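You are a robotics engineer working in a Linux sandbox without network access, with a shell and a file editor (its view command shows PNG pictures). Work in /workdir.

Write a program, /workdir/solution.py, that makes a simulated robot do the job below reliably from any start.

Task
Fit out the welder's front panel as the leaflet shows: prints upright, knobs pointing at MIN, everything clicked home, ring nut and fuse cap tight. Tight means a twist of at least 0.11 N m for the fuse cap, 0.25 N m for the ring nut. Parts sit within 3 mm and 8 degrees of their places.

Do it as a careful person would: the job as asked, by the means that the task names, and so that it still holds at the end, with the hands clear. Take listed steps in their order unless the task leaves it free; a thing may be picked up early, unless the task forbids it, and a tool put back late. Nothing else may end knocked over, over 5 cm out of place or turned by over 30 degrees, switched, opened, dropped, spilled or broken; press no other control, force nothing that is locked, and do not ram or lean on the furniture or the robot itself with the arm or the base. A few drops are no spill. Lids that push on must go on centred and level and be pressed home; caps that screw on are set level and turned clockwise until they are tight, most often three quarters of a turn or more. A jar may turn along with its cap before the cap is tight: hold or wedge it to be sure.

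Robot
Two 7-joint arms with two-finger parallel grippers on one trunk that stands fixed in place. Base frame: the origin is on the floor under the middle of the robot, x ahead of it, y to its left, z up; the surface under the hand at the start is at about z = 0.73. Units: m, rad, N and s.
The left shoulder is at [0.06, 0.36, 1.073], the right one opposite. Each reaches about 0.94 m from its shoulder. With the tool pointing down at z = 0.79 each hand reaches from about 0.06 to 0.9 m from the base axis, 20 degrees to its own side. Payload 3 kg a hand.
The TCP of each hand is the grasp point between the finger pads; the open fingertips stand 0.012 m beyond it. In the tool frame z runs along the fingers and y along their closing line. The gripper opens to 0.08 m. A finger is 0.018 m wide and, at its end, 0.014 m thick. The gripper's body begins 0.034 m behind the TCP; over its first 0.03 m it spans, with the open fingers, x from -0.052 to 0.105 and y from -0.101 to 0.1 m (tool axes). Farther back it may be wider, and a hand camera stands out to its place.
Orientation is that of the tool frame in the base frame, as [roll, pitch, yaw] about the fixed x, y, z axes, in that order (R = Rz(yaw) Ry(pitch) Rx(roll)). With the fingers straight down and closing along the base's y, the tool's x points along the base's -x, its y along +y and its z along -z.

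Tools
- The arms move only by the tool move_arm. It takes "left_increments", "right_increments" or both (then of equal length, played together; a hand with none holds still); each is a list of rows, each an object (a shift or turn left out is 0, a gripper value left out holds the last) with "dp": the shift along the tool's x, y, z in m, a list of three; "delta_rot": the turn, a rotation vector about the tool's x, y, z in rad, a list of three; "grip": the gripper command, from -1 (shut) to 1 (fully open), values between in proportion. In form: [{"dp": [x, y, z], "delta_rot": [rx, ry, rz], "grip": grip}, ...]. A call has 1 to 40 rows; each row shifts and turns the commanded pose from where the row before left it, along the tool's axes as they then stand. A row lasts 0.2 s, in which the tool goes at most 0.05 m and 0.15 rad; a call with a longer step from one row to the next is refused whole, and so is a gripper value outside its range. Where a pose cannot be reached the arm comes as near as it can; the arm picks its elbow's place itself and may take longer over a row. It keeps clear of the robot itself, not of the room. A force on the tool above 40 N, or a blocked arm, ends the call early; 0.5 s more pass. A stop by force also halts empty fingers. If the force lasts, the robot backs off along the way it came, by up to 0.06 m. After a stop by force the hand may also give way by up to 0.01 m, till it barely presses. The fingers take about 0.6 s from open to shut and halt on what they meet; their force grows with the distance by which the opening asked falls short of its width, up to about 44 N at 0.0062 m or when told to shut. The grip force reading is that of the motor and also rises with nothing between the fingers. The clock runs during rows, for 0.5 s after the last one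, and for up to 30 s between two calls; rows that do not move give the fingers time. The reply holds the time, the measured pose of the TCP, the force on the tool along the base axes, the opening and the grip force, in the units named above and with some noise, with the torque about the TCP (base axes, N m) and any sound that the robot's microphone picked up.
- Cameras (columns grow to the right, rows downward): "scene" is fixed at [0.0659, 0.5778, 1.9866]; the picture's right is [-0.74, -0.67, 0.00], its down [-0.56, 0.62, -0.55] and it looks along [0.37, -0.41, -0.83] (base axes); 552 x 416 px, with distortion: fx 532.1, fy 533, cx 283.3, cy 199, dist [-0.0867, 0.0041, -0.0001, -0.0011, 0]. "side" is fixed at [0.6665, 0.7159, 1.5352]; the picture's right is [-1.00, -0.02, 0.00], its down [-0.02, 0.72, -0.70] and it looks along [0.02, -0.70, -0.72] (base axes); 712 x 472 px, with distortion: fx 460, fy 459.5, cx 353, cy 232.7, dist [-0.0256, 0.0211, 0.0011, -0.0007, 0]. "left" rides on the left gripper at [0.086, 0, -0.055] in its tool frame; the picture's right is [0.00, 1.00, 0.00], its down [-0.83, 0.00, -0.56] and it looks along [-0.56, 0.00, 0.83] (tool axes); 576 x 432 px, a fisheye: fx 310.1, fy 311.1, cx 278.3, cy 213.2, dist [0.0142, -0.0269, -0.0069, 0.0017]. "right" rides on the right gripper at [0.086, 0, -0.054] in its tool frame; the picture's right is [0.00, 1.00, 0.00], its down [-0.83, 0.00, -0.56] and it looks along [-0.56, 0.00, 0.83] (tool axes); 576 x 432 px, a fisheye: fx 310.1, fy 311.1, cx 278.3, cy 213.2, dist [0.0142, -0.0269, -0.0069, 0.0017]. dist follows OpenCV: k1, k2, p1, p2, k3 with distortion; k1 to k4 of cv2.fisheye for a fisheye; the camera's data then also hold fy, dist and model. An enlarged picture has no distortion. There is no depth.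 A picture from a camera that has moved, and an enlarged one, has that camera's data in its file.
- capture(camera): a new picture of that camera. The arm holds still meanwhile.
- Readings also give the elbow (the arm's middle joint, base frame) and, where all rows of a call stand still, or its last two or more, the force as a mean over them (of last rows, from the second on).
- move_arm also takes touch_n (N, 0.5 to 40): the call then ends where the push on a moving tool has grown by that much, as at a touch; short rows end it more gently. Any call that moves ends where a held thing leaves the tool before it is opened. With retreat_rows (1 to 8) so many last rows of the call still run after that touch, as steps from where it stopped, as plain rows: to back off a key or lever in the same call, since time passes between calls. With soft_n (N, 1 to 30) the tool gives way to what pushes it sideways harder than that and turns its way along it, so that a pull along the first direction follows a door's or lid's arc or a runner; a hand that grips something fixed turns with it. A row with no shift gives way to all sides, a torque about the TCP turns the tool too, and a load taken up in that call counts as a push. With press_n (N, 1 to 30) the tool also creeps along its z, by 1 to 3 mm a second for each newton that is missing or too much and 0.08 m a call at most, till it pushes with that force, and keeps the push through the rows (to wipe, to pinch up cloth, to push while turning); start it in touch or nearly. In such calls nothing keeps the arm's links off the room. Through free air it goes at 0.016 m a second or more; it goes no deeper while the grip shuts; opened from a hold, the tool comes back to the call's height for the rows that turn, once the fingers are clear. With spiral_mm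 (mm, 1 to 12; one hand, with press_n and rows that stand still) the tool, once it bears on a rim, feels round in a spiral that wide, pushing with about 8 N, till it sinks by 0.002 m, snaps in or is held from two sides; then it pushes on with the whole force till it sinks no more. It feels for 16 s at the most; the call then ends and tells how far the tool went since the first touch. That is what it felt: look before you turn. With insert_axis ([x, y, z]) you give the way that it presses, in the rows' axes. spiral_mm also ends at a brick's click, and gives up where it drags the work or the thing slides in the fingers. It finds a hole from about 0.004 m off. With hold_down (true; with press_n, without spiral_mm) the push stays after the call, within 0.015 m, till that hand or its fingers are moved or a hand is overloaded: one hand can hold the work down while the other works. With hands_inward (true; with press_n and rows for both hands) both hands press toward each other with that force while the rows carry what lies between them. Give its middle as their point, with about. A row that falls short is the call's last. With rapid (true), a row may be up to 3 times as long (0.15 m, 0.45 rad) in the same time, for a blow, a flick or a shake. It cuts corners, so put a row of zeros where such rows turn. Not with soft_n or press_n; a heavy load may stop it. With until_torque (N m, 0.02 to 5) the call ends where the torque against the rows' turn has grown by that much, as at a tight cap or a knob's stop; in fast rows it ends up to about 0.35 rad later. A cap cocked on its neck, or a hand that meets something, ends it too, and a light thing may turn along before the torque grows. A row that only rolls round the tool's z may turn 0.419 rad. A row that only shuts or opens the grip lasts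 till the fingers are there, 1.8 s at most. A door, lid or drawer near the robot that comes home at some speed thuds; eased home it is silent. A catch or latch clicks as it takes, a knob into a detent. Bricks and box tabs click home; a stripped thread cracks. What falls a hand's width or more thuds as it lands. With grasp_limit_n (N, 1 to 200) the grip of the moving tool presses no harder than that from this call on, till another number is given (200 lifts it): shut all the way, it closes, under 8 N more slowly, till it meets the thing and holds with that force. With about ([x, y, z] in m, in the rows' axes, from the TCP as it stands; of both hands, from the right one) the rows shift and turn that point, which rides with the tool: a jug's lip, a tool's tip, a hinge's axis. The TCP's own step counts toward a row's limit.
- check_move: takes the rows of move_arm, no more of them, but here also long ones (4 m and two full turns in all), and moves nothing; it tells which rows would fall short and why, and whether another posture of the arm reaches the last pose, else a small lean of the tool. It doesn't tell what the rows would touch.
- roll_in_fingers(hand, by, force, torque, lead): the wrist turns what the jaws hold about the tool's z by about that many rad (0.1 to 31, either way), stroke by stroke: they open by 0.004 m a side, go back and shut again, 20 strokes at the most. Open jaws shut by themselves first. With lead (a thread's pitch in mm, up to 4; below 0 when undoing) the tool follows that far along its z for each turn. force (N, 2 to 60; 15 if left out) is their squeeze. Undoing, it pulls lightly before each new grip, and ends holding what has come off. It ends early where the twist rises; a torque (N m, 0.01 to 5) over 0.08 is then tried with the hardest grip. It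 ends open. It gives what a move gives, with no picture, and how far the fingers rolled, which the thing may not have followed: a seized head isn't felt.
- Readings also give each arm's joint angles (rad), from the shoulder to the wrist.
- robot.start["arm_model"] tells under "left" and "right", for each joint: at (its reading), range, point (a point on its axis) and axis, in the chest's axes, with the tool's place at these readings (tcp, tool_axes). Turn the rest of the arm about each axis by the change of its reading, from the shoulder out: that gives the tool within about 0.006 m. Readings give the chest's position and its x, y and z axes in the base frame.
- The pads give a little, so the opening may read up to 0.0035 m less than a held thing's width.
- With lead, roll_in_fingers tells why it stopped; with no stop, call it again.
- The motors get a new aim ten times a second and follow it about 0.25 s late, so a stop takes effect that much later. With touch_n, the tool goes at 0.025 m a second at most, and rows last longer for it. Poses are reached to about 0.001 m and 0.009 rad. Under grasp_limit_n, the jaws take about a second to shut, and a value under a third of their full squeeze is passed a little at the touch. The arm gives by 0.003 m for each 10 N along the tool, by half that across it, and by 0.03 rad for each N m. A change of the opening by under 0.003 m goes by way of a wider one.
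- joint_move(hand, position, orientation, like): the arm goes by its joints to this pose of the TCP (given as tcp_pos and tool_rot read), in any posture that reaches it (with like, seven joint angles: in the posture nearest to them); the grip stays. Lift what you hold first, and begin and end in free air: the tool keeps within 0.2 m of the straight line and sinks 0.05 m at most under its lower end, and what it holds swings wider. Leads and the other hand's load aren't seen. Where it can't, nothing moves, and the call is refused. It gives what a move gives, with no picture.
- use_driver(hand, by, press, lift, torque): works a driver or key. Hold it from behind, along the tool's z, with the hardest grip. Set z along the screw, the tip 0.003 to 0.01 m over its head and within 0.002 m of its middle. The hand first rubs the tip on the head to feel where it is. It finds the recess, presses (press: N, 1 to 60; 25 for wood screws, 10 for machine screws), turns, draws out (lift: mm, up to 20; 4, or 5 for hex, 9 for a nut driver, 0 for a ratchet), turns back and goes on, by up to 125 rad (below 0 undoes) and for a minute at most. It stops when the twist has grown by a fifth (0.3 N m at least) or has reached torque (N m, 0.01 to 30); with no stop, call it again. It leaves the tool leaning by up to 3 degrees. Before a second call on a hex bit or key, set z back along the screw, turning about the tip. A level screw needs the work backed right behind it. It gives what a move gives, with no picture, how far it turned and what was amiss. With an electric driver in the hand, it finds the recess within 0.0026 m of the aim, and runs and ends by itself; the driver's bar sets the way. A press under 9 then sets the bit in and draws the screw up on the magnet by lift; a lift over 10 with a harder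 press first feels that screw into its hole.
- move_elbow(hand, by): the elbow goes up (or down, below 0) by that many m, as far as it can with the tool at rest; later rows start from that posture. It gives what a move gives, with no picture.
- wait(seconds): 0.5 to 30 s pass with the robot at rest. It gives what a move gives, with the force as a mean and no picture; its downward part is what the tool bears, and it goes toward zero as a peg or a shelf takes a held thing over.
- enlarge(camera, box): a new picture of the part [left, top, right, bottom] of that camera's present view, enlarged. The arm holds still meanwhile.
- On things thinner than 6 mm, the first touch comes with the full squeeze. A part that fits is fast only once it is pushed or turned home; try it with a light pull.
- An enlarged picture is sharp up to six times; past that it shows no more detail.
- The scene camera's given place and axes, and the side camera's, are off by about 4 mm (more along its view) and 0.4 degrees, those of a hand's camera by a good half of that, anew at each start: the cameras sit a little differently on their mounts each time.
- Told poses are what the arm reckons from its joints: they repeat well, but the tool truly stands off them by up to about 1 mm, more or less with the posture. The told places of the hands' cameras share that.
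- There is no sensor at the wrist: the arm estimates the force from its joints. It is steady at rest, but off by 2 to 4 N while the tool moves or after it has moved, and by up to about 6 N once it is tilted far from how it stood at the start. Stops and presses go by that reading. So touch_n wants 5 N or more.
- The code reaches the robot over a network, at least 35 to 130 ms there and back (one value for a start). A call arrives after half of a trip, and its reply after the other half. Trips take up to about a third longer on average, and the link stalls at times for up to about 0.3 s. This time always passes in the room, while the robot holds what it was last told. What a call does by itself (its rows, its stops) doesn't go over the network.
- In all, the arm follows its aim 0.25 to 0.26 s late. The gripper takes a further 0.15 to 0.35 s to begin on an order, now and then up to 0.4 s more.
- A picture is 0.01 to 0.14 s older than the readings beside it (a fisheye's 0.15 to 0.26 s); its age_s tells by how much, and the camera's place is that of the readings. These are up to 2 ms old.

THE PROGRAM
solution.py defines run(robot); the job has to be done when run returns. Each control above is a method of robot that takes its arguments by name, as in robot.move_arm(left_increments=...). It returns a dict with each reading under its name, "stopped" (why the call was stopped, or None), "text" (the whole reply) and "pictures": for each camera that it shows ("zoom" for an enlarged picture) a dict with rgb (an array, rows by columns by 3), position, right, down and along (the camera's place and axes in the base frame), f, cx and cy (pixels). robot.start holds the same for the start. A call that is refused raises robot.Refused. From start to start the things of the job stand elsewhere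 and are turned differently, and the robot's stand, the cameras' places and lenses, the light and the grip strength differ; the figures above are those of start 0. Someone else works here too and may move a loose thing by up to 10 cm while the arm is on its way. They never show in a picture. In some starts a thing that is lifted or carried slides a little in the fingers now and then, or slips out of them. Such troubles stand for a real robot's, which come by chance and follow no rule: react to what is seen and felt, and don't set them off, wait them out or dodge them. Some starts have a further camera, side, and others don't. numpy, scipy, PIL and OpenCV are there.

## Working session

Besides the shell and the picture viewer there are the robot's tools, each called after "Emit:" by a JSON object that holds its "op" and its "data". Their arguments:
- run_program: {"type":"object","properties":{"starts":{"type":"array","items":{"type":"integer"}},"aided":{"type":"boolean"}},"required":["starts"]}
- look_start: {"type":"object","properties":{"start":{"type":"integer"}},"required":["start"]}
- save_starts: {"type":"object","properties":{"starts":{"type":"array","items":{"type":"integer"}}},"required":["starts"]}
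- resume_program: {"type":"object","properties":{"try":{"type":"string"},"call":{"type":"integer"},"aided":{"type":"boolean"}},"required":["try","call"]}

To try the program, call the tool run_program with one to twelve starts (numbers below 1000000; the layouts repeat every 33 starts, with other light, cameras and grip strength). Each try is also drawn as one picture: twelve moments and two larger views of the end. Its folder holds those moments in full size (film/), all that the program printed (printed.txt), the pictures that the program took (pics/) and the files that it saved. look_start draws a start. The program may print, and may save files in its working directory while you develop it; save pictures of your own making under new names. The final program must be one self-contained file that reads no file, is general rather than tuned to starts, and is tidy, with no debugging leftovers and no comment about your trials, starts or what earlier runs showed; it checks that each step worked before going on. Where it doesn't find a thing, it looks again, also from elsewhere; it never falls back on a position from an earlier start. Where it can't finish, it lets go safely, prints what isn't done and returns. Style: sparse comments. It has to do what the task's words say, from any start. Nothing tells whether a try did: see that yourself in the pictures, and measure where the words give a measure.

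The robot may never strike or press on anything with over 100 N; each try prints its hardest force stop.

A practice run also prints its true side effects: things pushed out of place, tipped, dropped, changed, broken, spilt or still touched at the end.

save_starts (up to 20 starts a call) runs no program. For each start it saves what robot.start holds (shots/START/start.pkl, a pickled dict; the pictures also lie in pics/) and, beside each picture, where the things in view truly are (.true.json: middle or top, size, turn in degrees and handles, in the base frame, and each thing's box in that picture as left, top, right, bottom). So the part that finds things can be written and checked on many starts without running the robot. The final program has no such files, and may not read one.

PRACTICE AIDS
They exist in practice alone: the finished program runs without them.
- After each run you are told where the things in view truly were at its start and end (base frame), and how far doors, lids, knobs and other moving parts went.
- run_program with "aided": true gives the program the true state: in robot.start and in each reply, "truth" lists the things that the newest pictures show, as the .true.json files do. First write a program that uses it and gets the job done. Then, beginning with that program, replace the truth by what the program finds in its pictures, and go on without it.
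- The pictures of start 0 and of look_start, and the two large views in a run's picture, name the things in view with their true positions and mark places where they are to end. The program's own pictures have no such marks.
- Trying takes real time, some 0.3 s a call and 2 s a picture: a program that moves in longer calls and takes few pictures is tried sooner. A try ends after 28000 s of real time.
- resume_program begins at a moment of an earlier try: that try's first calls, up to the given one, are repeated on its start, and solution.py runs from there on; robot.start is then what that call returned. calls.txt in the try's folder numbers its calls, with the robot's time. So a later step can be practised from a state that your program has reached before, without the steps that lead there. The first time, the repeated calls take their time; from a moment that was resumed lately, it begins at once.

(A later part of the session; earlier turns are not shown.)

```bash
cd /workdir; cat src/d_parts.py
```

```text
# ---------------------------------------------------------------- the parts

NEUTRAL = np.array([0.29, 0.11])
# Tone (brightness, two hues), and its spread in brightness, in saturation and across it.
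MATERIALS = {
    "glare": ((0.00, 0.30, 0.11), (0.25, 0.04, 0.04)),
    "black": ((-0.72, 0.24, 0.09), (0.36, 0.10, 0.05)),
    "shade": ((-0.80, 0.08, 0.04), (0.42, 0.13, 0.05)),
    "white": ((0.60, 0.31, 0.09), (0.28, 0.06, 0.06)),
    "steel": ((0.10, 0.20, 0.06), (0.48, 0.11, 0.06)),
    "grey": ((0.15, 0.27, 0.14), (0.26, 0.04, 0.04)),
    "brass": ((-0.15, 0.48, -0.58), (0.40, 0.26, 0.10)),
    "red": ((-0.27, 1.17, 0.12), (0.28, 0.30, 0.08)),
    "blue": ((-0.15, -0.06, 0.67), (0.26, 0.20, 0.10)),
    "green": ((-0.20, -0.52, -0.45), (0.26, 0.22, 0.08)),
    "yellow": ((0.12, 0.52, -0.88), (0.25, 0.30, 0.08)),
    "orange": ((-0.08, 0.83, -0.48), (0.30, 0.15, 0.08)),
}
TO_MIN = yawed(225 * DEG)


def oblong(width, depth, z, x=0.0, y=0.0):
    return np.array([(x + a * width / 2, y + b * depth / 2, z) for a, b in ((1, 1), (-1, 1), (-1, -1), (1, -1))])


def stroke(x0, y0, x1, y1, width, z):
    along = np.array([x1 - x0, y1 - y0, 0.0])
    across = np.cross((0, 0, 1), along) / np.linalg.norm(along) * width / 2
    start = np.array([x0, y0, z])
    return np.array([start - across, start + along - across, start + along + across, start + across])


def solid(material, *outlines, marks=()):
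    """A convex body with flat marks on it; a mark's corners run anticlockwise as seen from outside."""
    return material, np.vstack(outlines), marks


def drum(material, diameter, bottom, top, chamfer=0.0, marks=()):
    foot = [disc(diameter - 2 * chamfer, bottom)] if chamfer else []
    return solid(material, *foot, disc(diameter, bottom + chamfer), disc(diameter, top), marks=marks)


class Shape:
    """A part as a stack of convex bodies, in mm from the middle of its foot, its print along y."""

    def __init__(self, *solids, square=False, turned=False):
        self.parts, self.square, self.turned = solids, square, turned or square
        self.dial = turned and not square
        self.materials = sorted(({s[0] for s in solids} | {m[0] for s in solids for m in s[2]}) - {"any"})
        self.colour = next(name for name in [*reversed(MATERIALS), "gleam", "glint"] if name in self.materials)
        label = {name: i + 1 for i, name in enumerate(self.materials)} | {"any": 0}
        chunks, self.solids = [], []

        def keep(points):
            first = sum(map(len, chunks))
            chunks.append(points * MM)
            return slice(first, first + len(points))

        for material, points, marks in solids:
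            faces = [(label[name], keep(p), np.cross(p[1] - p[0], p[2] - p[1]), p[0] * MM) for name, p in marks]
            self.solids.append((label[material], keep(points), points[:, 2].min() * MM, faces))
        self.points = np.vstack(chunks)
        self.bodies = [self.points[span] for _, span, _, _ in self.solids]
        self.hull = np.vstack(self.bodies)
        self.middle = np.array([0, 0, (self.hull[:, 2].min() + self.hull[:, 2].max()) / 2])
        self.radius = np.linalg.norm(self.hull - self.middle, axis=1).max()
        self.foot = self.hull[:, 2].min()

    def head(self):
        """What shows of the part when its stem is in a hole."""
        return Shape(*self.parts[1:], square=self.square, turned=self.turned) if self.parts[1:] else self

    def draw(self, labels, pixels, eye):
        """Paints the materials as seen from eye (in the part's frame)."""
        pixels = (pixels * 16).astype(np.int32)
        below = [s for s in self.solids if s[2] < eye[2]]
        for label, span, _, faces in self.solids[:len(below) - 1 if below else None:-1] + below:
            cv2.fillConvexPoly(labels, cv2.convexHull(pixels[span]), label, shift=4)
            for mark, outline, normal, point in faces:
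                if normal @ (eye - point) > 0:
                    cv2.fillConvexPoly(labels, pixels[outline], mark, shift=4)


def meter(colour):
    face = [(colour, oblong(45, 21, 24, y=2.5)), ("white", oblong(45, 4.2, 24, y=-11)),
            ("any", oblong(21.5, 9.4, 24, -5.3, 2.6)), ("any", oblong(7, 9.4, 24, 13.7, 2.6))]
    return Shape(solid("black", oblong(42, 23, 0), oblong(44.4, 25.6, 1.5), oblong(44.4, 25.6, 17)),
                 solid("black", oblong(49, 30, 17), oblong(49, 30, 22), oblong(46, 27, 23.8), marks=face),
                 square=True)


def rocker(colour):
    def sloped(points):
        return points + np.outer(points[:, 1], (0, 0, 0.173))

    signs = [("ink", stroke(0, 2, 0, 10, 1, 27.3)), ("ink", disc(6.6, 27.3, 12) - (0, 7, 0)),
             (colour, disc(4.6, 27.3, 12) - (0, 7, 0))]
    return Shape(solid("black", oblong(18.6, 25.6, 0), oblong(21, 28, 1.5), oblong(21, 28, 17)),
                 solid("black", oblong(24.6, 31.6, 17), oblong(24.6, 31.6, 22.5), oblong(22.6, 29.6, 24)),
                 solid(colour, oblong(18.8, 26, 24), sloped(oblong(18.8, 26, 27.25)),
                       marks=[(name, sloped(points)) for name, points in signs]),
                 square=True)


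def lens(colour):
    return Shape(drum("shade", 12, 0, 17, 1.2), drum("steel", 16.5, 17, 23.5),
                 solid(colour, disc(14, 23.5), disc(13.5, 27), disc(10, 30)))


def terminal(colour):
    socket = [("gloss", disc(31.4, 30))] * (colour == "black") + [("brass", disc(18, 30)), ("any", disc(10, 30))]
    return Shape(drum(colour, 22, 0, 17, 1.2), drum(colour, 31.4, 17, 30, marks=socket))


def knob(colour):
    side = np.array([(12, -1.1, 3.5), (12, 1.1, 3.5), (12, 1.1, 19), (12, -1.1, 19)])
    pointer = [("white", points @ TO_MIN.T) for points in (stroke(0, 0, 12, 0, 2.2, 19.2), side)]
    return Shape(drum("black", 28.6, 0, 3),
                 drum("black", 23.6, 3, 18.3, marks=[(colour, disc(20.6, 18.8)), *pointer]), turned=True)


def connector():
    holes = [("black", disc(d, 36, 12) + (x, y, 0))
             for x, y, d in ((0, 3.4, 8.5), (0, -8.2, 4), (-8, -4.7, 2.4), (8, -4.7, 2.4))]
    return Shape(drum("brass", 23, 0, 18, 1.2), drum("brass", 35.6, 18, 22),
                 drum("brass", 25.8, 22, 36, marks=holes), turned=True)


def fuse_cap():
    letters = [(-7.1, -2, -7.1, 2), (-7.1, 1.7, -4.4, 1.7), (-7.1, 0, -4.6, 0), (-3.4, -1.2, -3.4, 2),
               (-0.7, -1.2, -0.7, 2), (-3.1, -1.7, -1, -1.7), (0.6, 1.7, 3, 1.7), (0.5, 0.9, 3.2, -0.8),
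               (0.4, -1.7, 3, -1.7), (4.5, -2, 4.5, 2), (4.5, 1.7, 7.3, 1.7), (4.5, 0, 7.1, 0), (4.5, -1.7, 7.4, -1.7)]
    return Shape(solid("black", disc(22.4, 0), disc(22.4, 21.8), disc(20, 23),
                       marks=[("gloss", disc(20, 23)), *(("ink", stroke(*line, 0.5, 23)) for line in letters)]),
                 turned=True)


BUSH = Shape(drum("orange", 31, 0, 15, 1.2, marks=[("any", disc(24, 0)[::-1])]),
             drum("orange", 38.4, 15, 22, marks=[("any", disc(24, 22))]))
NUT = Shape(drum("black", 51.6, 0, 22, marks=[
    *((name, disc(size, 22)) for name, size in (("gloss", 51.6), ("edge", 30), ("any", 26))),
    *((name, disc(size, 0)[::-1]) for name, size in (("gloss", 51.6), ("edge", 43), ("black", 39), ("any", 28)))]))
FUSE = Shape(drum("glint", 6, 0, 6), drum("cream", 5.6, 6, 26), drum("glint", 6, 26, 32))
FUSE_IN_HOLE = Shape(drum("gap", 7.8, 20, 20.1), drum("any", 5.8, 20.1, 30.5), drum("gleam", 5.8, 30.5, 32))
FUSE_IN_HOLDER = Shape(drum("any", 5.4, 21, 26), drum("steel", 6, 26, 32))


class Part:
    def __init__(self, name, shape, hole, seat, entry, tip, clicks=False, thread=None):
        """hole: x, y on the panel; seat, entry: its foot's height over the panel when pushed in and when
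        it first meets the hole; tip: how far up it the fingertips hold it (all mm).
        thread: its lead (mm), how far it screws down (mm) and the twist to give it (N m)."""
        self.name, self.shape, self.clicks, self.thread = name, shape, clicks, thread
        self.head = FUSE_IN_HOLE if shape is FUSE else shape.head()
        self.hole, self.seat, self.entry, self.tip = np.array(hole) * MM, seat * MM, entry * MM, tip * MM
        self.pose, self.guess, self.last_seen = None, None, None
        self.mounted, self.just_moved, self.attempts, self.troubles = False, False, 0, 0

    @property
    def middle(self):
        return apply(self.pose, self.shape.middle)

    def twin_of(self, other):
        """Whether the two differ in colour only."""
        return np.array_equal(self.shape.hull, other.shape.hull)

    def target(self, panel):
        return panel @ frame([*self.hole, self.seat])


def leaflet_steps():
    return [
        Part("volt meter", meter("red"), (-88, 66), -17, 0, 18.2, clicks=True),
        Part("amp meter", meter("blue"), (-18, 66), -17, 0, 18.2, clicks=True),
        Part("gas rocker", rocker("grey"), (48, 66), -17, 0, 18.2, clicks=True),
        Part("power rocker", rocker("red"), (100, 66), -17, 0, 18.2, clicks=True),
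        Part("ready lens", lens("green"), (48, 16), -17, 0, 18.2, clicks=True),
        Part("overheat lens", lens("yellow"), (100, 16), -17, 0, 18.2, clicks=True),
        Part("insulating bush", BUSH, (32, -60), -5, 10, 16),
        Part("torch connector", connector(), (32, -60), -1, 17, 24),
        Part("ring nut", NUT, (32, -60), 8.3, 24, 8, thread=(2, 5.3, 0.35)),
        Part("fuse", FUSE, (104, -56), -13, 8, 23.5),
        Part("fuse cap", fuse_cap(), (104, -56), 4.5, 19, 10, thread=(1, 3, 0.16)),
        Part("plus terminal", terminal("red"), (-48, -66), -17, 0, 19, clicks=True),
        Part("minus terminal", terminal("black"), (-100, -66), -17, 0, 19, clicks=True),
        Part("voltage knob", knob("red"), (-88, 4), 2, 14, 6, clicks=True),
        Part("speed knob", knob("blue"), (-18, 4), 2, 14, 6, clicks=True),
    ]


# ---------------------------------------------------------------- fitting shapes to pictures

def material_density(tones, material):
    if material == "gloss":
        return 0.85 * material_density(tones, "black") + 0.15 * material_density(tones, "glare")
    tone, spread = MATERIALS[material]
    hue = np.array(tone[1:]) - NEUTRAL
    x, y = hue / (np.linalg.norm(hue) + 1e-9)
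    axes = np.float32([[1, 0, 0], [0, x, -y], [0, y, x]]) / np.float32(spread)
    distance = np.square((tones - np.float32(tone)) @ axes).sum(-1)
    return np.exp(-distance / 2) / np.float32(15.75 * np.prod(spread))


def surround_density(tones, surround):
    """How common each pixel's tone is round about, in full light or in shadow."""
    step, low, size = np.array([0.12, 0.04, 0.04]), np.array([-2.2, -1.2, -1.8]), (32, 80, 80)
    bins = np.clip(((tones - low) / step).astype(int), 0, np.array(size) - 1)
    index = np.ravel_multi_index(tuple(np.moveaxis(bins, -1, 0)), size)
    counts = np.bincount(index[surround], minlength=np.prod(size)).reshape(size).astype(np.float32)
    counts[:-2] += 0.25 * counts[2:] + 0
    counts[:-4] += 0.10 * counts[4:]
    density = ndimage.gaussian_filter(counts, 0.9, truncate=3) / (counts.sum() + 1) / np.prod(step)
    return density.ravel()[index].astype(np.float32)


def glints(tones, cell):
    """Small spots that are bluer or brighter than what is round them, as bare metal is."""
    shine = cv2.GaussianBlur(tones[..., 2] / 0.025 + tones[..., 0] / 0.25, (0, 0), 0.7 * MM / cell)
    return cv2.morphologyEx(shine, cv2.MORPH_TOPHAT, disc_kernel(11 * MM, cell)) - 1


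def edge_field(image, blur, floor):
    """The edges' directions as the cosine and sine of twice their angle, whatever their contrast."""
    dy, dx = np.gradient(cv2.GaussianBlur(image, (0, 0), blur), axis=(0, 1))
    xx, yy, xy = (np.atleast_3d(product).sum(2) for product in (dx * dx, dy * dy, dx * dy))
    return np.dstack([xx - yy, 2 * xy]) / (cv2.GaussianBlur(xx + yy, (0, 0), 3 * blur) + floor ** 2)[..., None]


class Patch:
    """What one view shows round a place, laid on a plane through it, as evidence for each material."""

    def __init__(self, view, plane, reach, cell, bench=None):
        self.cell, self.half, self.local = cell, round(reach / cell), inverse(plane)
        self.eye, self.camera = view.position, apply(self.local, view.position)
        offsets = (np.indices((2 * self.half + 1,) * 2)[::-1] - self.half) * cell
        points = apply(plane, np.dstack([*offsets, 0 * offsets[0]]))
        shrink = cell * view.focal[0] / np.linalg.norm(self.camera)
        tones = cv2.GaussianBlur(view.tones, (0, 0), 0.4 * shrink) if shrink > 1.5 else view.tones
        self.tones, self.seen = view.resample(tones, points)
        self.surround = surround_density(self.tones, self.seen & (np.hypot(*offsets) > 0.8 * reach))
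        if bench is not None:
            rays = self.eye - points
            share = ((plane[:3, 3] - points) * rays).sum(-1) / np.square(rays).sum(-1)
            self.seen &= bench.in_sight(points + rays * share[..., None], self.eye)
        self.maps, self.stacked, self.stack = {}, None, None
        self.on_panel = bench is not None and bench.height(plane[:3, 3], bench.jig)

    def edges(self):
        field = edge_field(self.tones, max(0.4 * MM / self.cell, 0.7), 0.02 * self.cell / MM)
        seen = cv2.erode(np.uint8(self.seen), np.ones((7, 7), np.uint8))
        return np.float32(field * seen[..., None] * 0.3 * self.cell / MM)

    def outline(self, shape, labels):
        """The drawn shape's edges and the box round them, where colours alone do not tell it from the ground."""
        x, y, width, height = cv2.boundingRect(labels[3:-3, 3:-3])
        if not (width and (self.on_panel or shape is FUSE)):
            return None, None
        box = slice(y, y + height + 6), slice(x, x + width + 6)
        return edge_field(np.float32(labels[box]), 0.7, 0.05), box

    def evidence(self, material):
        if material not in self.maps:
            if material == "ink":
                level = self.tones[..., 0]
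                value = np.clip((level - cv2.GaussianBlur(level, (0, 0), 1.2 * MM / self.cell)) * 40, -2, 6)
            elif material == "edge":
                level = cv2.GaussianBlur(self.tones[..., 0], (0, 0), 0.5 * MM / self.cell)
                value = np.clip(np.hypot(*np.gradient(level)) * 30 * MM / self.cell - 1.5, -2, 5)
            elif material == "cream":
                value = 2 * likeness(self.tones, (0, 0.33, 0), 0.25) - 1.7
            elif material == "glint":
                value = np.clip(glints(self.tones, self.cell) - 0.5, -0.5, 2)
            elif material in ("gap", "gleam"):
                # A hole is darker than the board round it, and bright metal is bluer.
                board = self.tones[self.seen & (likeness(self.tones, BOARD, 0.1) > 0.5)]
                level, _, blue = np.moveaxis(self.tones - (np.median(board, 0) if len(board) else BOARD), -1, 0)
                value = np.clip(-level / 0.07 - 2.5 if material == "gap" else
                                np.minimum(blue / 0.022 - 2.5, level / 0.1 + 4), -2, 2)
            else:
                ratio = (material_density(self.tones, material) + 0.05) / (self.surround + 0.1)
                value = np.clip(np.log(ratio), -2, 2)
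            self.maps[material] = (value * self.seen * (self.cell / MM) ** 2 / 2).astype(np.float32)
        return self.maps[material]

    def render(self, shape, pose):
        points = apply(self.local @ pose, shape.points)
        stretch = self.camera[2] / np.maximum(self.camera[2] - points[:, 2:], 0.01)
        pixels = (self.camera[:2] + (points[:, :2] - self.camera[:2]) * stretch) / self.cell + self.half
        labels = np.zeros(self.seen.shape, np.uint8)
        shape.draw(labels, pixels, (self.eye - pose[:3, 3]) @ pose[:3, :3])
        return labels

    def score(self, shape, pose):
        """The area (mm2) that agrees with the shape, less the area that disagrees."""
        if shape is not self.stacked:
            maps = [self.evidence(name) for name in shape.materials]
            self.stacked, self.stack = shape, np.concatenate([0 * maps[0], *maps]).ravel()
        labels = self.render(shape, pose)
        inside, (outline, box) = np.flatnonzero(labels), self.outline(shape, labels)
        score = self.stack[labels.ravel()[inside] * np.intp(labels.size) + inside].sum()
        return float(score + (np.vdot(outline, self.edges[box]) if box else 0))

    def area(self, shape, pose):
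        return np.count_nonzero(self.render(shape, pose) * self.seen) * (self.cell / MM) ** 2

    def bare(self, shape, pose):
        """The share of the shape's outline in which the mat or a board shows."""
        tones = self.tones[(self.render(shape, pose) > 0) & self.seen]
        ground = np.maximum(likeness(tones, MAT, 0.09), likeness(tones, BOARD, 0.05) * (tones[:, 0] > 0))
        return np.count_nonzero(ground > 0.5) / max(len(tones), 100 * (MM / self.cell) ** 2)

    def scores_around(self, shape, pose, span):
        """The score for every shift along the plane by up to span cells."""
        labels = self.render(shape, pose)[span:-span, span:-span]
        scores = np.zeros((2 * span + 1,) * 2, np.float32)
        for label, name in enumerate(shape.materials, 1):
            mask = np.uint8(labels == label)
            x, y, width, height = cv2.boundingRect(mask)
            if width and name != "ink":
                window = self.evidence(name)[y:y + height + 2 * span, x:x + width + 2 * span]
                scores += cv2.matchTemplate(window, np.float32(mask[y:y + height, x:x + width]), cv2.TM_CCORR)
        outline, box = self.outline(shape, labels)
        if box:
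            window = self.edges[tuple(slice(side.start, side.stop + 2 * span) for side in box)]
            scores += cv2.matchTemplate(window, outline, cv2.TM_CCORR)
        return scores

    def ink_score(self, shape, pose):
        """The score and the area of the shape's print, which may be shifted a little."""
        span = round(1.4 * MM / self.cell)
        mask = np.uint8(self.render(shape, pose) == shape.materials.index("ink") + 1)[span:-span, span:-span]
        x, y, width, height = cv2.boundingRect(mask)
        if not width:
            return 0, 0
        window = self.evidence("ink")[y:y + height + 2 * span, x:x + width + 2 * span]
        scores = cv2.matchTemplate(window, np.float32(mask[y:y + height, x:x + width]), cv2.TM_CCORR)
        return scores.max(), np.count_nonzero(mask * self.seen[span:-span, span:-span]) * (self.cell / MM) ** 2

    def colour_score(self, shape, pose):
        """The score and the area of the shape's most telling material alone."""
        mask = self.render(shape, pose) == shape.materials.index(shape.colour) + 1
        return self.evidence(shape.colour)[mask].sum(), np.count_nonzero(mask & self.seen) * (self.cell / MM) ** 2


def total_score(patches, shape, pose):
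    return sum(patch.score(shape, pose) for patch in patches) / len(patches)


def agreement(patches, shape, pose):
    """From -1 to 1: how well the pictures bear the pose out."""
    area = sum(patch.area(shape, pose) for patch in patches) / len(patches)
    return total_score(patches, shape, pose) / max(area, 20)


def nudged(shape, pose, change):
    """The pose shifted by change[:3] and turned by change[3:] about the shape's middle."""
    middle = apply(pose, shape.middle)
    rotation = turn(change[3:]) @ pose[:3, :3]
    return frame(middle + change[:3] - rotation @ shape.middle, rotation)


def refine(patches, shape, pose, freedoms, steps, penalty=lambda pose: 0.0):
    """Climbs to the best pose along the freedoms (rows of shift and turn), with ever smaller steps."""
    freedoms = np.array(freedoms, float) * ([1] * 3 + [1.5 / shape.radius] * 3)

    def cost(x):
        trial = nudged(shape, pose, x @ freedoms)
        return penalty(trial) - total_score(patches, shape, trial)

    for step in steps:
        simplex = np.vstack([np.zeros(len(freedoms)), np.eye(len(freedoms)) * step])
        options = {"initial_simplex": simplex - simplex.mean(0), "xatol": step / 12, "fatol": 1e9, "maxfev": 220}
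        result = minimize(cost, simplex[0], method="Nelder-Mead", options=options)
        if result.fun < cost(simplex[0]):
            pose = nudged(shape, pose, result.x @ freedoms)
    return pose


def freedoms_of(shape, pose, upright):
    spin = [np.r_[0, 0, 0, pose[:3, 2]]] if shape.turned else []
    if upright:
        return [*np.eye(6)[:2], *spin]
    return [*np.eye(6)[:3], np.r_[0, 0, 0, pose[:3, 0]], np.r_[0, 0, 0, pose[:3, 1]], *spin]


def best_spin(patches, shape, pose):
    if not shape.turned:
        return pose
    spins = (0, math.pi) if shape.square else np.arange(0, 360, 6) * DEG
    poses = [pose @ frame(rotation=yawed(angle)) for angle in spins]
    if "ink" in shape.materials and shape.dial:
        return max(poses, key=lambda spun: sum(patch.ink_score(shape, spun)[0] for patch in patches))
    return max(poses, key=lambda spun: total_score(patches, shape, spun))


def attitudes(shape, lying):
    """Rotations in which the shape may rest, for a first search."""
    if not lying:
        return [yawed(a * DEG) for a in range(0, 360, 15 if shape.square else 360)]
    spins = (0, 90, 180, 270) if shape.square else (0,)
    tilts = (20, 82) if shape.square else (25, 55, 80, 105, 130, 155)
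    leaning = [yawed(a * DEG) @ turn([t * DEG, 0, 0]) @ yawed(s * DEG)
               for a in range(0, 360, 24) for t in tilts for s in spins]
    return leaning + [r @ DOWN for r in attitudes(shape, False)]


def resting(shape, rotation, xy, floor):
    lowest = (shape.hull @ rotation[2]).min()
    return frame(np.r_[xy - (rotation @ shape.middle)[:2], floor - lowest], rotation)


def search(patches, shape, xy, floor, lying, span=10 * MM):
    """Resting poses near xy, the likeliest first. The patches lie on one level plane."""
    cell = patches[0].cell
    cells, found = round(span / cell), []
    for rotation in attitudes(shape, lying):
        pose = resting(shape, rotation, xy, floor)
        _, score, _, place = cv2.minMaxLoc(sum(p.scores_around(shape, pose, cells) for p in patches))
        found.append((score, shifted(pose, np.r_[(np.array(place) - cells) * cell, 0])))
    return [pose for _, pose in sorted(found, key=lambda f: -f[0])]
```

```bash
cd /workdir; cat dev/x2.py dev/spy.py dev/show.py; grep -l TWIST runs/027*/log.txt
```

```text
# ---- forced drops
DROP_P = 0.25
_carry = Job.carry
def _rng(self):
    if not hasattr(self, 'rng'):
        self.rng = np.random.default_rng(int(self.robot.start['pictures']['scene']['rgb'].sum()) + DROP_SEED); self.dropped = set()
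    return self.rng
def carry(self, arm, part, goal):
    _rng(self)
    if part.name not in self.dropped:
        self.dropped.add(part.name)
        if self.rng.random() < DROP_P * (3.2 if part.shape is FUSE else 1.6 if part.shape.colour == 'black' else 1):
            path = path_through(arm.name, [arm.pose, *self.route(arm.name, arm.pose, goal, self.room())], 0.04)
            k = int(self.rng.integers(1, len(path)))
            over = [i for i, p in enumerate(path[:-1]) if i and self.bench.height(p[:3, 3], self.bench.panel)]
            if over and self.rng.random() < 0.6: k = max(int(self.rng.choice(over)) - 1, 1)
            if k > 2: arm.move(*path[1:k - 1], leeway=(self.bench.left if arm.name == 'left' else -self.bench.right) - 0.105)
            rows = Arm.rows([arm.pose] + path[max(k - 1, 1):k + 2]) or [{}]
            rows[0]['grip'] = grip_for(arm.opening + 0.014)
            arm.send(rows); arm.rest(); arm.shut(200)
            log('DROP', part.name, arm.pose[:3, 3])
            self.check_held(arm, part)
    return _carry(self, arm, part, goal)
Job.carry = carry
_mount = Job.mount
def mount(self, arm, part, plan):
    if part is self.connector and not hasattr(self, 'twisted'):
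        self.twisted = _rng(self).random() < 0.3
        if self.twisted:
            log('TWIST'); plan.goal = plan.goal @ frame(rotation=yawed(-14 * DEG)); self.is_straight = lambda *a: True
            try: return _mount(self, arm, part, plan)
            finally: del self.is_straight
    return _mount(self, arm, part, plan)
Job.mount = mount
DROP_SEED = 0


# ---- development only
import time as _time, pickle as _pickle
DEBUG = {}
TRUTH = {}
_LOG = []
_T0 = _time.time()
_SPY = []
_print = print
np.set_printoptions(precision=4, suppress=True, linewidth=200)
def _fmt(a):
    if isinstance(a, np.ndarray): return '[' + ' '.join(f'{x:.1f}' if np.abs(a).max() > 1.3 or a.size > 3 or np.abs(a).max() < .3 and 0 else f'{x:.4g}' for x in np.round(a.ravel(), 4)) + ']'
    if isinstance(a, (list, tuple)): return '[' + ', '.join(map(_fmt, a)) + ']'
    if isinstance(a, float): return f'{a:.4g}'
    return str(a)
def log(*a):
    _LOG.append(f'#{_SPY[0].n if _SPY else 0} ' + ' '.join(map(_fmt, a)))
    try: open('log.txt', 'a').write(_LOG[-1] + '\n') if _SPY else None
    except Exception: pass
def print(*a, **k):
    log('!!', *a); _print(*a, **k)
def _truth(part):
    return TRUTH.get('panel fuse' if part.name == 'fuse' else part.name)
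def describe(g):
    t = _truth(g.part); s = f'{g.agreement * 100:.0f}/{g.colour * 100:.0f}/w{g.worth:.0f}'
    tl = tilt_of(g.pose) / DEG
    m = apply(g.pose, g.part.shape.middle)
    if t is None: return s + f'@{m[0]:.3f},{m[1]:.3f}' + (f',T{tl:.0f}' if tl > .5 else '')
    e = (m - t['centre']) * 1000
    s += f' e{e[0]:.1f},{e[1]:.1f}' + (f',z{e[2]:.1f}' if abs(e[2]) > 1 else '') if np.linalg.norm(e) < 20 else f' FAR@{m[0]:.3f},{m[1]:.3f}'
    if tl > .5 or t['tilt']: s += f" T{tl:.0f}/{t['tilt']}"
    elif g.shape.turned: s += f" y{wrap(lean_and_yaw(g.pose[:3, :3])[1] - t['yaw'] * DEG) / DEG:.1f}"
    return s
def truth_in_hand(part, pose):
    t = _truth(part)
    if t is None: return ''
    return (np.array(t['centre']) - apply(pose, part.shape.middle)) * 1000, 'tilt', t['tilt'], 'yaw', t['yaw']
class Spy:
    def __init__(s, robot):
        s.r, s.n, s.start, s.Refused, s.pics = robot, 0, robot.start, robot.Refused, []
        s.elbow = s.j4 = 0; s.joints = []; _SPY.append(s); s.take(robot.start); s.last = robot.start
    def take(s, r):
        for t in r.get('truth') or []: TRUTH[t['name']] = t
    def __getattr__(s, name):
        f = getattr(s.r, name)
        def call(**k):
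            r = f(**k); s.n += 1
            if name in ('capture', 'enlarge'):
                s.take(r); h = k['camera']
                if h in HANDS:
                    a = s.job.arms[h]
                    s.pics.append(dict(n=s.n, hand=h, kind=name, pose=a.pose, opening=a.opening, correction=a.correction.copy(), tones=list(a.mat_tones)[-40:], truth={t['name']: t for t in r.get('truth') or []}))
            elif name != 'check_move':
                s.last = r
                if 'right_elbow' in r:
                    s.joints.append((s.n, r['left_joint angles'], r['right_joint angles'], r['right_elbow'], [r[h + k] for h in HANDS for k in ('_tcp_pos', '_tool_rot')])); s.elbow = min(s.elbow, r['right_elbow'][1]); s.j4 = max(s.j4, r['right_joint angles'][3], r['left_joint angles'][3])
                if name in ('joint_move', 'move_elbow'): log('  .', name, k['hand'], np.round(r[k['hand'] + '_joint angles'], 2).tolist())
                if r.get('heard') and 'spiral_mm' not in k or r['stopped'] and 'spiral_mm' not in k and name == 'move_arm': log('  .', name, r.get('heard'), r['stopped'], [np.round(r[h + '_tcp_pos'], 3).tolist() for h in HANDS if h + '_increments' in k])
            return r
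        return call
    def finish(s):
        job = s.job
        try:
            _pickle.dump(dict(pics=s.pics, joints=s.joints, panel=job.panel, panels=job.panels, bench={k: (v.astype(np.float16) if k == 'floor' and 0 else v) for k, v in vars(job.bench).items()}), open('data.pkl', 'wb'))
        except Exception as e: _print('dump', e)
        _print(f"elbow {s.elbow:.3f} wall {job.bench.right if job.bench else 0:.3f} j4 {s.j4:.2f} calls {s.n} clock {s.last['clock']:.0f} real {_time.time() - _T0:.0f}")
import sys,re,glob
# show.py run [regex] : lines round troubles
for d in sorted(glob.glob(f'/workdir/runs/{sys.argv[1]}*')):
    L=open(d+'/log.txt').read().splitlines(); print('==',d.split('/')[-1])
    short=lambda l: re.sub(r'stopped in row (\d+) \((\w+) hand\): ',r'row\1 ',l).replace('the force on the tool changed by as much as was asked; the commanded pose now lies on the row\'s line, as far along as the tool got','touch').replace(' or is held from two sides; the commanded pose is now the measured one','').replace('; the commanded pose is now the measured one','')
    W=int(sys.argv[4]) if len(sys.argv)>4 else 230
    if len(sys.argv)>3:
        for l in L:
            if int(sys.argv[2])<=int(l.split()[0][1:])<=int(sys.argv[3]): print(short(l)[:W])
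    else:
        for l in L:
            if re.search(sys.argv[2],l): print(short(l)[:W])
```

```bash
cd /workdir; python3 dev/show.py 027_start167 560 800 260
```

```text
== 027_start167
#566 inspect ring nut right 3 [ring nut:102/102/w6869 e-0.8,-1.2 T179/180, ring nut:102/102/w6846 e-0.8,-1.2 T179/180, ring nut:81/81/w1616 e-0.5,-1.4 T0/180]
#570 recheck 1 -89
#572   . joint_move right [-0.16, -0.45, 0.13, 2.19, 0.05, 1.4, -0.05]
#573 plan ring nut left stage 19.6 pitch 150 at [0.7 3.9 0.0] w 52 open 58 rel 58 goal [0.424 -0.007 0.7555] tilt 90
#575 last look 42/42/w248 e-0.8,-1.2 T179/180 bare 0.10 there 0.71 alone [1.5 4.2 0.0]
#575 !! the ring nut has moved
#577   . joint_move left [-0.15, -0.45, 0.12, 2.19, 0.06, 1.4, -0.05]
#585 inspect ring nut right 3 [ring nut:101/101/w6770 e-0.7,-0.9 T179/180, ring nut:101/101/w6740 e-0.7,-0.9 T179/180, ring nut:80/80/w1614 e-0.6,-1.0 T0/180]
#591 recheck 0 -89
#593   . joint_move right [-0.16, -0.44, 0.13, 2.19, 0.05, 1.4, -0.05]
#594 plan ring nut left stage 18.0 pitch 155 at [-0.7 -3.9 4.0] w 52 open 63 rel 63 goal [0.4212 -0.0066 0.7574] tilt 95
#596 last look 43/43/w268 e-0.7,-0.9 T179/180 bare 0.06 there 0.63 alone [1.7 1.5 0.0]
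#602 grip 51.0 of 51.6 [0.7, 1.4, 0]
#605 put down [0.0146 -0.101 0.9947] None
#613 inspect ring nut left 3 [ring nut:75/75/w2552 e1.3,-0.2 T91/90, ring nut:75/75/w2534 e1.2,-0.2,z1.0 T91/90, fuse cap:76/76/w24 FAR@0.434,-0.003 T108/0]
#615   . joint_move left [-0.16, -0.45, 0.12, 2.19, 0.06, 1.39, -0.05]
#619 recheck 1 -89
#620 plan ring nut right stage 6.0 pitch 50 at [0.0 4.0 16.0] w 52 open 64 rel 59 goal [0.4273 0.0059 0.7388] tilt 20
#622 last look 89/89/w1071 e1.3,-0.2 T91/90 bare 0.07 there 0.93 alone [-1.176 -0.8502 0]
#628 grip 49.8 of 51.6 [3.8, 2.1, 1.2]
#631   . move_arm None row6 touch [[0.426, 0.005, 0.756]]
#632 put down [0.2258 -0.0243 1.273] None
#636   . joint_move right [-0.16, -0.45, 0.13, 2.19, 0.06, 1.4, -0.05]
#642 inspect ring nut left 3 [ring nut:92/92/w7962 e1.7,-0.0, fuse cap:68/68/w0 FAR@0.431,0.008 T102/0, fuse cap:72/72/w0 FAR@0.434,-0.006 T121/0]
#644   . joint_move left [-0.15, -0.44, 0.12, 2.19, 0.06, 1.4, -0.05]
#648 recheck 0 -89
#650   . joint_move right [-0.16, -0.45, 0.13, 2.19, 0.06, 1.4, -0.05]
#651 plan ring nut left final 0.5 pitch 0 at [0.0 0.0 20.0] w 51 open 63 rel 63 goal [0.6514 -0.1017 0.7791] tilt 0
#653 last look 108/108/w4632 e1.7,-0.0 bare 0.02 there 1.10 alone [0.1581 0.1434 0]
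#659 grip 51.0 of 51.1 [1.6, 2.1, 0.6]
#664 in hand ring nut [[0.2098 -0.8361 -0.0002], tilt, 0, yaw, -153]
#666 insert 3 [-1.268 -0.32 0.9178]  51.0 [13.8, -8.4, -0.7] 
#667 roll 12.01 None None [0.6505 -0.1018 0.8025]
#668 roll 9.774 the twist at the wrist rose to the torque asked for None [0.6502 -0.1019 0.8002]
#671 turn torch connector -70 -160
#675   . move_arm None row3 touch [[0.65, -0.101, 0.798]]
#676   . move_arm None row2 touch [[0.65, -0.101, 0.798]]
#678 !! the ring nut has turned the connector
#680   . joint_move left [-0.15, -0.45, 0.12, 2.19, 0.05, 1.4, -0.05]
#689 search rin:NONE fuf:NONE fuc:78/78/w397 e-0.1,-1.2 y0.4 plt:70/75/w753 e1.8,-0.0 mit:31/52/w111 e-1.0,-0.9 vok:76/92/w549 e1.5,-0.2,z-2.9 y3.1 spk:75/97/w685 e1.9,-0.3 y-0.3
#691   . joint_move right [-0.8, 0.44, 1.16, 2.09, -0.22, 1.05, -2.13]
#693   . joint_move right [-0.45, 0.27, 0.78, 2.1, 0.03, 1.04, -2.31]
#695   . joint_move right [-0.02, 0.2, 0.32, 2.09, 0.17, 1.05, -2.41]
#697   . joint_move right [0.38, 0.2, -0.09, 2.09, 0.26, 1.07, -2.48]
#699   . joint_move right [-0.15, -0.44, 0.12, 2.19, 0.06, 1.4, -0.05]
#719   . joint_move left [-0.16, -0.44, 0.13, 2.19, 0.06, 1.4, -0.05]
#737 search rin:20/20/w15 e2.9,1.4,z-2.0 T164/0 fuf:NONE fuc:70/70/w276 e-0.3,-1.1 y0.9 plt:72/75/w755 e1.2,0.6 mit:59/96/w491 e0.8,-0.8 vok:68/88/w421 e0.7,-0.9,z-2.9 y-2.7 spk:72/96/w640 e1.9,-0.3 y-1.0
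#744 inspect ring nut right 3 [ring nut:68/68/w1976 e0.1,-0.9]
#746   . joint_move right [-0.15, -0.45, 0.13, 2.19, 0.05, 1.4, -0.05]
#747 plan ring nut left final 0.5 pitch 0 at [0.0 0.0 20.0] w 51 open 63 rel 63 goal [0.6514 -0.1017 0.7791] tilt 0
#749 last look 12/12/w6 e0.1,-0.9 bare 0.00 there 0.47 alone [1.4 2.1 0.0]
#755 grip 49.8 of 51.1 [2, 2.7, 0.5]
#759 roll 12.01 None None [0.6499 -0.1018 0.7886]
#760 roll 3.386 the twist at the wrist rose to the torque asked for None [0.6503 -0.1022 0.7875]
#763 turn torch connector -70 -160
#767   . move_arm None row3 touch [[0.65, -0.102, 0.799]]
#768   . move_arm None row2 touch [[0.65, -0.102, 0.799]]
#770 !! the ring nut has turned the connector
#772   . joint_move left [-0.16, -0.45, 0.13, 2.19, 0.06, 1.39, -0.05]
#782 search rin:NONE fuf:NONE fuc:70/70/w276 e-0.3,-1.1 y0.9 plt:72/75/w755 e1.2,0.6 mit:21/14/w16 e-1.1,-0.4 vok:68/88/w421 e0.7,-0.9,z-2.9 y-2.7 spk:72/96/w640 e1.9,-0.3 y-1.0
#784   . joint_move right [-0.16, -0.45, 0.13, 2.19, 0.06, 1.4, -0.05]
```

```bash
cd /workdir; sed -n 660,680p runs/027_start167/calls.txt | cut -c1-700; grep -h "roll \|insert.*51\.\|insert.*49\.\|insert.*50\." runs/027*/log.txt runs/025*/log.txt| cut -c1-200 | head -120
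```

```text
660 1274.0 s move_arm
661 1276.6 s move_arm
662 1277.3 s move_arm
663 1278.1 s move_arm
664 1278.1 s enlarge
665 1279.9 s move_arm
666 1298.1 s move_arm
667 1343.7 s roll_in_fingers
668 1402.4 s roll_in_fingers
669 1403.7 s move_arm
670 1405.4 s move_arm
671 1405.5 s enlarge
672 1409.3 s move_arm
673 1474.8 s roll_in_fingers
674 1476.5 s move_arm
675 1477.7 s move_arm
676 1478.7 s move_arm
677 1479.9 s move_arm
678 1481.6 s move_arm
679 1483.4 s move_arm
680 1486.8 s joint_move
#512 insert 3 [-1.3 -0.4 1.3]  49.9 [8.4, -8.5, 7.7] 
#515 roll 12.01 None None [0.5995 -0.1016 0.7881]
#516 roll 7.121 the twist at the wrist rose to the torque asked for None [0.5999 -0.1026 0.7861]
#941 roll 12.01 None None [0.604 -0.1734 0.7938]
#942 roll 6.72 the twist at the wrist rose to the torque asked for None [0.6047 -0.173 0.7924]
#644 insert 3 [-0.2 0.3 4.8]  49.7 [8.6, 13.1, 0.8] 
#647 roll 12.01 None None [0.5997 -0.0515 0.7908]
#648 roll 6.877 the twist at the wrist rose to the torque asked for None [0.5998 -0.052 0.7888]
#814 roll 12.01 None None [0.6035 -0.1237 0.7934]
#815 roll 6.144 the twist at the wrist rose to the torque asked for None [0.6038 -0.1239 0.7917]
#666 insert 3 [-1.268 -0.32 0.9178]  51.0 [13.8, -8.4, -0.7] 
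#667 roll 12.01 None None [0.6505 -0.1018 0.8025]
#668 roll 9.774 the twist at the wrist rose to the torque asked for None [0.6502 -0.1019 0.8002]
#759 roll 12.01 None None [0.6499 -0.1018 0.7886]
#760 roll 3.386 the twist at the wrist rose to the torque asked for None [0.6503 -0.1022 0.7875]
#844 roll 12.01 None None [0.6506 -0.1022 0.7882]
#845 roll 2.461 the twist at the wrist rose to the torque asked for None [0.6503 -0.1019 0.7873]
#951 roll 12.01 None None [0.6503 -0.1024 0.7895]
#952 roll 3.368 the twist at the wrist rose to the torque asked for None [0.6502 -0.1021 0.7883]
#1103 roll 12.01 None None [0.6537 -0.1744 0.7964]
#1104 roll 6.144 the twist at the wrist rose to the torque asked for None [0.6534 -0.175 0.7961]
#941 insert 3 [0.2886 0.2388 0.9621]  49.9 [-0.9, 1, 1.6] stopped in row 10 (right hand): it sank and bears again, or is held from two sides;
#942 roll 12.01 None None [0.5999 -0.1019 0.7968]
#943 roll 7.051 the twist at the wrist rose to the torque asked for None [0.5993 -0.1025 0.7946]
#1013 roll 12.01 None None [0.6041 -0.1743 0.7954]
#1014 roll 6.144 the twist at the wrist rose to the torque asked for None [0.6039 -0.1736 0.7949]
#871 insert 3 [0.2058 0.1304 0.0034]  50.9 [-8.4, -2.4, 9.5] 
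#872 roll 12.01 None None [0.6506 -0.0513 0.7951]
#873 roll 6.702 the twist at the wrist rose to the torque asked for None [0.6502 -0.0503 0.7909]
#1230 roll 12.01 None None [0.6538 -0.1228 0.7936]
#1231 roll 5.986 the twist at the wrist rose to the torque asked for None [0.6539 -0.123 0.7906]
#584 insert 3 [0.0256 -0.2899 0.7901]  50.0 [-1.1, 1.4, 1.4] stopped in row 10 (right hand): it sank and bears again, or is held from two sides;
#585 roll 12.01 None None [0.6496 -0.2009 0.793]
#586 roll 6.877 the twist at the wrist rose to the torque asked for None [0.6499 -0.2009 0.7899]
#689 roll 12.01 None None [0.6536 -0.2731 0.7942]
#690 roll 6.318 the twist at the wrist rose to the torque asked for None [0.6538 -0.2728 0.7916]
#402 insert 3 [0.3 0.6 1.3]  49.9 [0.1, -3.6, -1.9] stopped in row 10 (right hand): it sank and bears again, or is held from two sides;
#403 roll 12.01 None None [0.6003 -0.1018 0.7977]
#404 roll 6.877 the twist at the wrist rose to the torque asked for None [0.6003 -0.1016 0.795]
#555 roll 12.01 None None [0.6042 -0.1736 0.7948]
#556 roll 6.702 the twist at the wrist rose to the torque asked for None [0.6044 -0.1738 0.7943]
#730 insert 3 [-0.2647 0.3988 0.2436]  51.0 [5.3, -0.9, 8.6] 
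#731 roll 12.01 None None [0.6007 -0.1017 0.7958]
#732 roll 6.877 the twist at the wrist rose to the torque asked for None [0.6006 -0.102 0.7936]
#881 roll 12.01 None None [0.6046 -0.1738 0.7947]
#882 roll 6.161 the twist at the wrist rose to the torque asked for None [0.6047 -0.1738 0.7925]
#543 insert 3 [0.5361 0.8936 0.583]  49.8 [-0.3, 1.6, 0.7] stopped in row 10 (right hand): it sank and bears again, or is held from two sides;
#544 roll 12.01 None None [0.6 -0.0521 0.796]
#545 roll 6.877 the twist at the wrist rose to the torque asked for None [0.6001 -0.0517 0.7938]
#665 roll 12.01 None None [0.6038 -0.124 0.7967]
#666 roll 5.969 the twist at the wrist rose to the torque asked for None [0.6043 -0.1243 0.795]
#582 insert 3 [-0.3 -0.3 1.6]  49.9 [-1.4, -0.2, -0.2] stopped in row 10 (right hand): it sank and bears again, or is held from two sides;
#583 roll 12.01 None None [0.6002 -0.0023 0.798]
#584 roll 6.702 the twist at the wrist rose to the torque asked for None [0.5998 -0.0021 0.7959]
#733 roll 12.01 None None [0.6039 -0.0738 0.7941]
#734 roll 6.877 the twist at the wrist rose to the torque asked for None [0.6042 -0.0734 0.793]
#511 insert 3 [-0.4862 0.7091 0.3608]  51.2 [0, 0.3, 0] stopped in row 10 (right hand): it sank and bears again, or is held from two sides;
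#512 roll 12.01 None None [0.5996 -0.1023 0.7968]
#513 roll 6.999 the twist at the wrist rose to the torque asked for None [0.5993 -0.1024 0.7954]
#844 roll 12.01 None None [0.6032 -0.1743 0.7956]
#845 roll 6.824 the twist at the wrist rose to the torque asked for None [0.6032 -0.1744 0.7951]
#608 insert 3 [0.3 -6.3 4.4]  50.0 [0.2, 0.5, -1.6] stopped in row 10 (left hand): it sank and bears again, or is held from two sides;
#611 roll 12.01 None None [0.5995 -0.1012 0.7967]
#612 roll 12.01 None None [0.5996 -0.1015 0.7959]
#613 roll 12.01 None None [0.5999 -0.1008 0.7955]
#614 roll 12.01 None None [0.6001 -0.101 0.795]
#901 roll 12.01 None None [0.6041 -0.1732 0.7957]
#902 roll 5.794 the twist at the wrist rose to the torque asked for None [0.6048 -0.1746 0.7952]
#544 roll 12.01 None None [0.6029 -0.0728 0.7956]
#545 roll 5.969 the twist at the wrist rose to the torque asked for None [0.6032 -0.0735 0.7946]
#794 insert 3 [1.0 -0.0 2.1]  50.0 [0.8, 0.5, -0.7] stopped in row 10 (left hand): it sank and bears again, or is held from two sides;
#795 roll 12.01 None None [0.5995 -0.1024 0.799]
#796 roll 6.702 the twist at the wrist rose to the torque asked for None [0.5996 -0.1022 0.7977]
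#868 roll 12.01 None None [0.6042 -0.1735 0.7945]
#869 roll 6.72 the twist at the wrist rose to the torque asked for None [0.604 -0.1737 0.794]
#560 insert 3 [-0.0119 -0.4824 1.153]  50.4 [-0.7, 1.9, 1.4] stopped in row 10 (right hand): it sank and bears again, or is held from two sides;
#561 roll 12.01 None None [0.7001 -0.2007 0.7968]
#562 roll 6.702 the twist at the wrist rose to the torque asked for None [0.7004 -0.2014 0.7943]
#625 roll 12.01 None None [0.7041 -0.2736 0.7948]
#626 roll 6.789 the twist at the wrist rose to the torque asked for None [0.704 -0.2735 0.7936]
#813 insert 3 [0.5058 0.6508 0.9889]  51.3 [-0.3, -0.2, -0.6] stopped in row 10 (left hand): it sank and bears again, or is held from two sides;
#814 roll 12.01 None None [0.599 -0.002 0.797]
#815 roll 6.877 the twist at the wrist rose to the torque asked for None [0.5996 -0.0019 0.7962]
#946 roll 12.01 None None [0.6038 -0.0736 0.7934]
#947 roll 5.969 the twist at the wrist rose to the torque asked for None [0.6042 -0.0738 0.7919]
#593 insert 3 [0.0166 0.2604 -0.5134]  50.1 [-0.9, 2.4, 11.4] 
#594 roll 12.01 None None [0.6493 -0.0516 0.7956]
#595 roll 6.702 the twist at the wrist rose to the torque asked for None [0.6499 -0.0521 0.7933]
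#1025 roll 12.01 None None [0.6537 -0.124 0.7958]
#1026 roll 6.336 the twist at the wrist rose to the torque asked for None [0.6547 -0.1244 0.7941]
#556 insert 3 [0.1997 0.7501 0.7631]  51.3 [0, 1.1, -0.9] stopped in row 10 (right hand): it sank and bears again, or is held from two sides;
#557 roll 12.01 None None [0.6004 -0.1014 0.7968]
#558 roll 6.877 the twist at the wrist rose to the torque asked for None [0.5999 -0.1021 0.7935]
#850 roll 12.01 None None [0.6039 -0.1737 0.7965]
#851 roll 6.667 the twist at the wrist rose to the torque asked for None [0.6036 -0.1739 0.7952]
#447 insert 3 [0.0 -0.2 1.8]  51.3 [-5.3, 3.4, 8.1] 
#448 roll 12.01 None None [0.5998 -0.1012 0.7979]
#449 roll 7.016 the twist at the wrist rose to the torque asked for None [0.6003 -0.1008 0.7963]
#541 roll 12.01 None None [0.6039 -0.1737 0.7952]
#542 roll 6.336 the twist at the wrist rose to the torque asked for None [0.6044 -0.174 0.7944]
#705 insert 3 [-2.1 2.8 12.9]  50.0 [-2.7, -2.6, 7] 
#709 roll 12.01 None None [0.6002 -0.0007 0.7988]
#710 roll 12.01 None None [0.6 -0.0007 0.7973]
#711 roll 12.01 None None [0.5992 -0 0.7977]
#712 roll 12.01 None None [0.5993 -0.0009 0.7999]
#758 insert 3 [1.5 -2.2 14.4]  51.0 [0.3, 2.1, 8.4] 
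#762 roll 12.01 None None [0.5999 -0.0025 0.7976]
#763 roll 12.01 None None [0.5994 -0.0032 0.7982]
#764 roll 12.01 None None [0.6005 -0.0045 0.7982]
#765 roll 12.01 None None [0.6009 -0.0052 0.7994]
#803 insert 3 [1.4 1.8 12.5]  51.3 [-4, 3.1, 6.5] 
#807 roll 12.01 None None [0.6028 0.0004 0.7995]
#808 roll 12.01 None None [0.6021 0.0011 0.7998]
#809 roll 12.01 None None [0.6021 0.0016 0.8003]
#810 roll 12.01 None None [0.6013 0.0009 0.801]
#1235 roll 12.01 None None [0.6043 -0.0735 0.7935]
#1236 roll 6.65 the twist at the wrist rose to the torque asked for None [0.6038 -0.0734 0.7925]
```

```bash
cd /workdir; ls runs/027_start167/ runs/027_start167/pics | head -30
```

```text
runs/027_start167/:
calls.txt
data.pkl
film
film.png
log.txt
pics
printed.txt
solution.py

runs/027_start167/pics:
000_left.json
000_left.png
000_right.json
000_right.png
000_scene.json
000_scene.png
000_side.json
000_side.png
007_left.json
007_left.png
009_left.json
009_left.png
011_left.json
011_left.png
014_left.json
014_left.png
016_left.json
016_left.png
018_left.json
```

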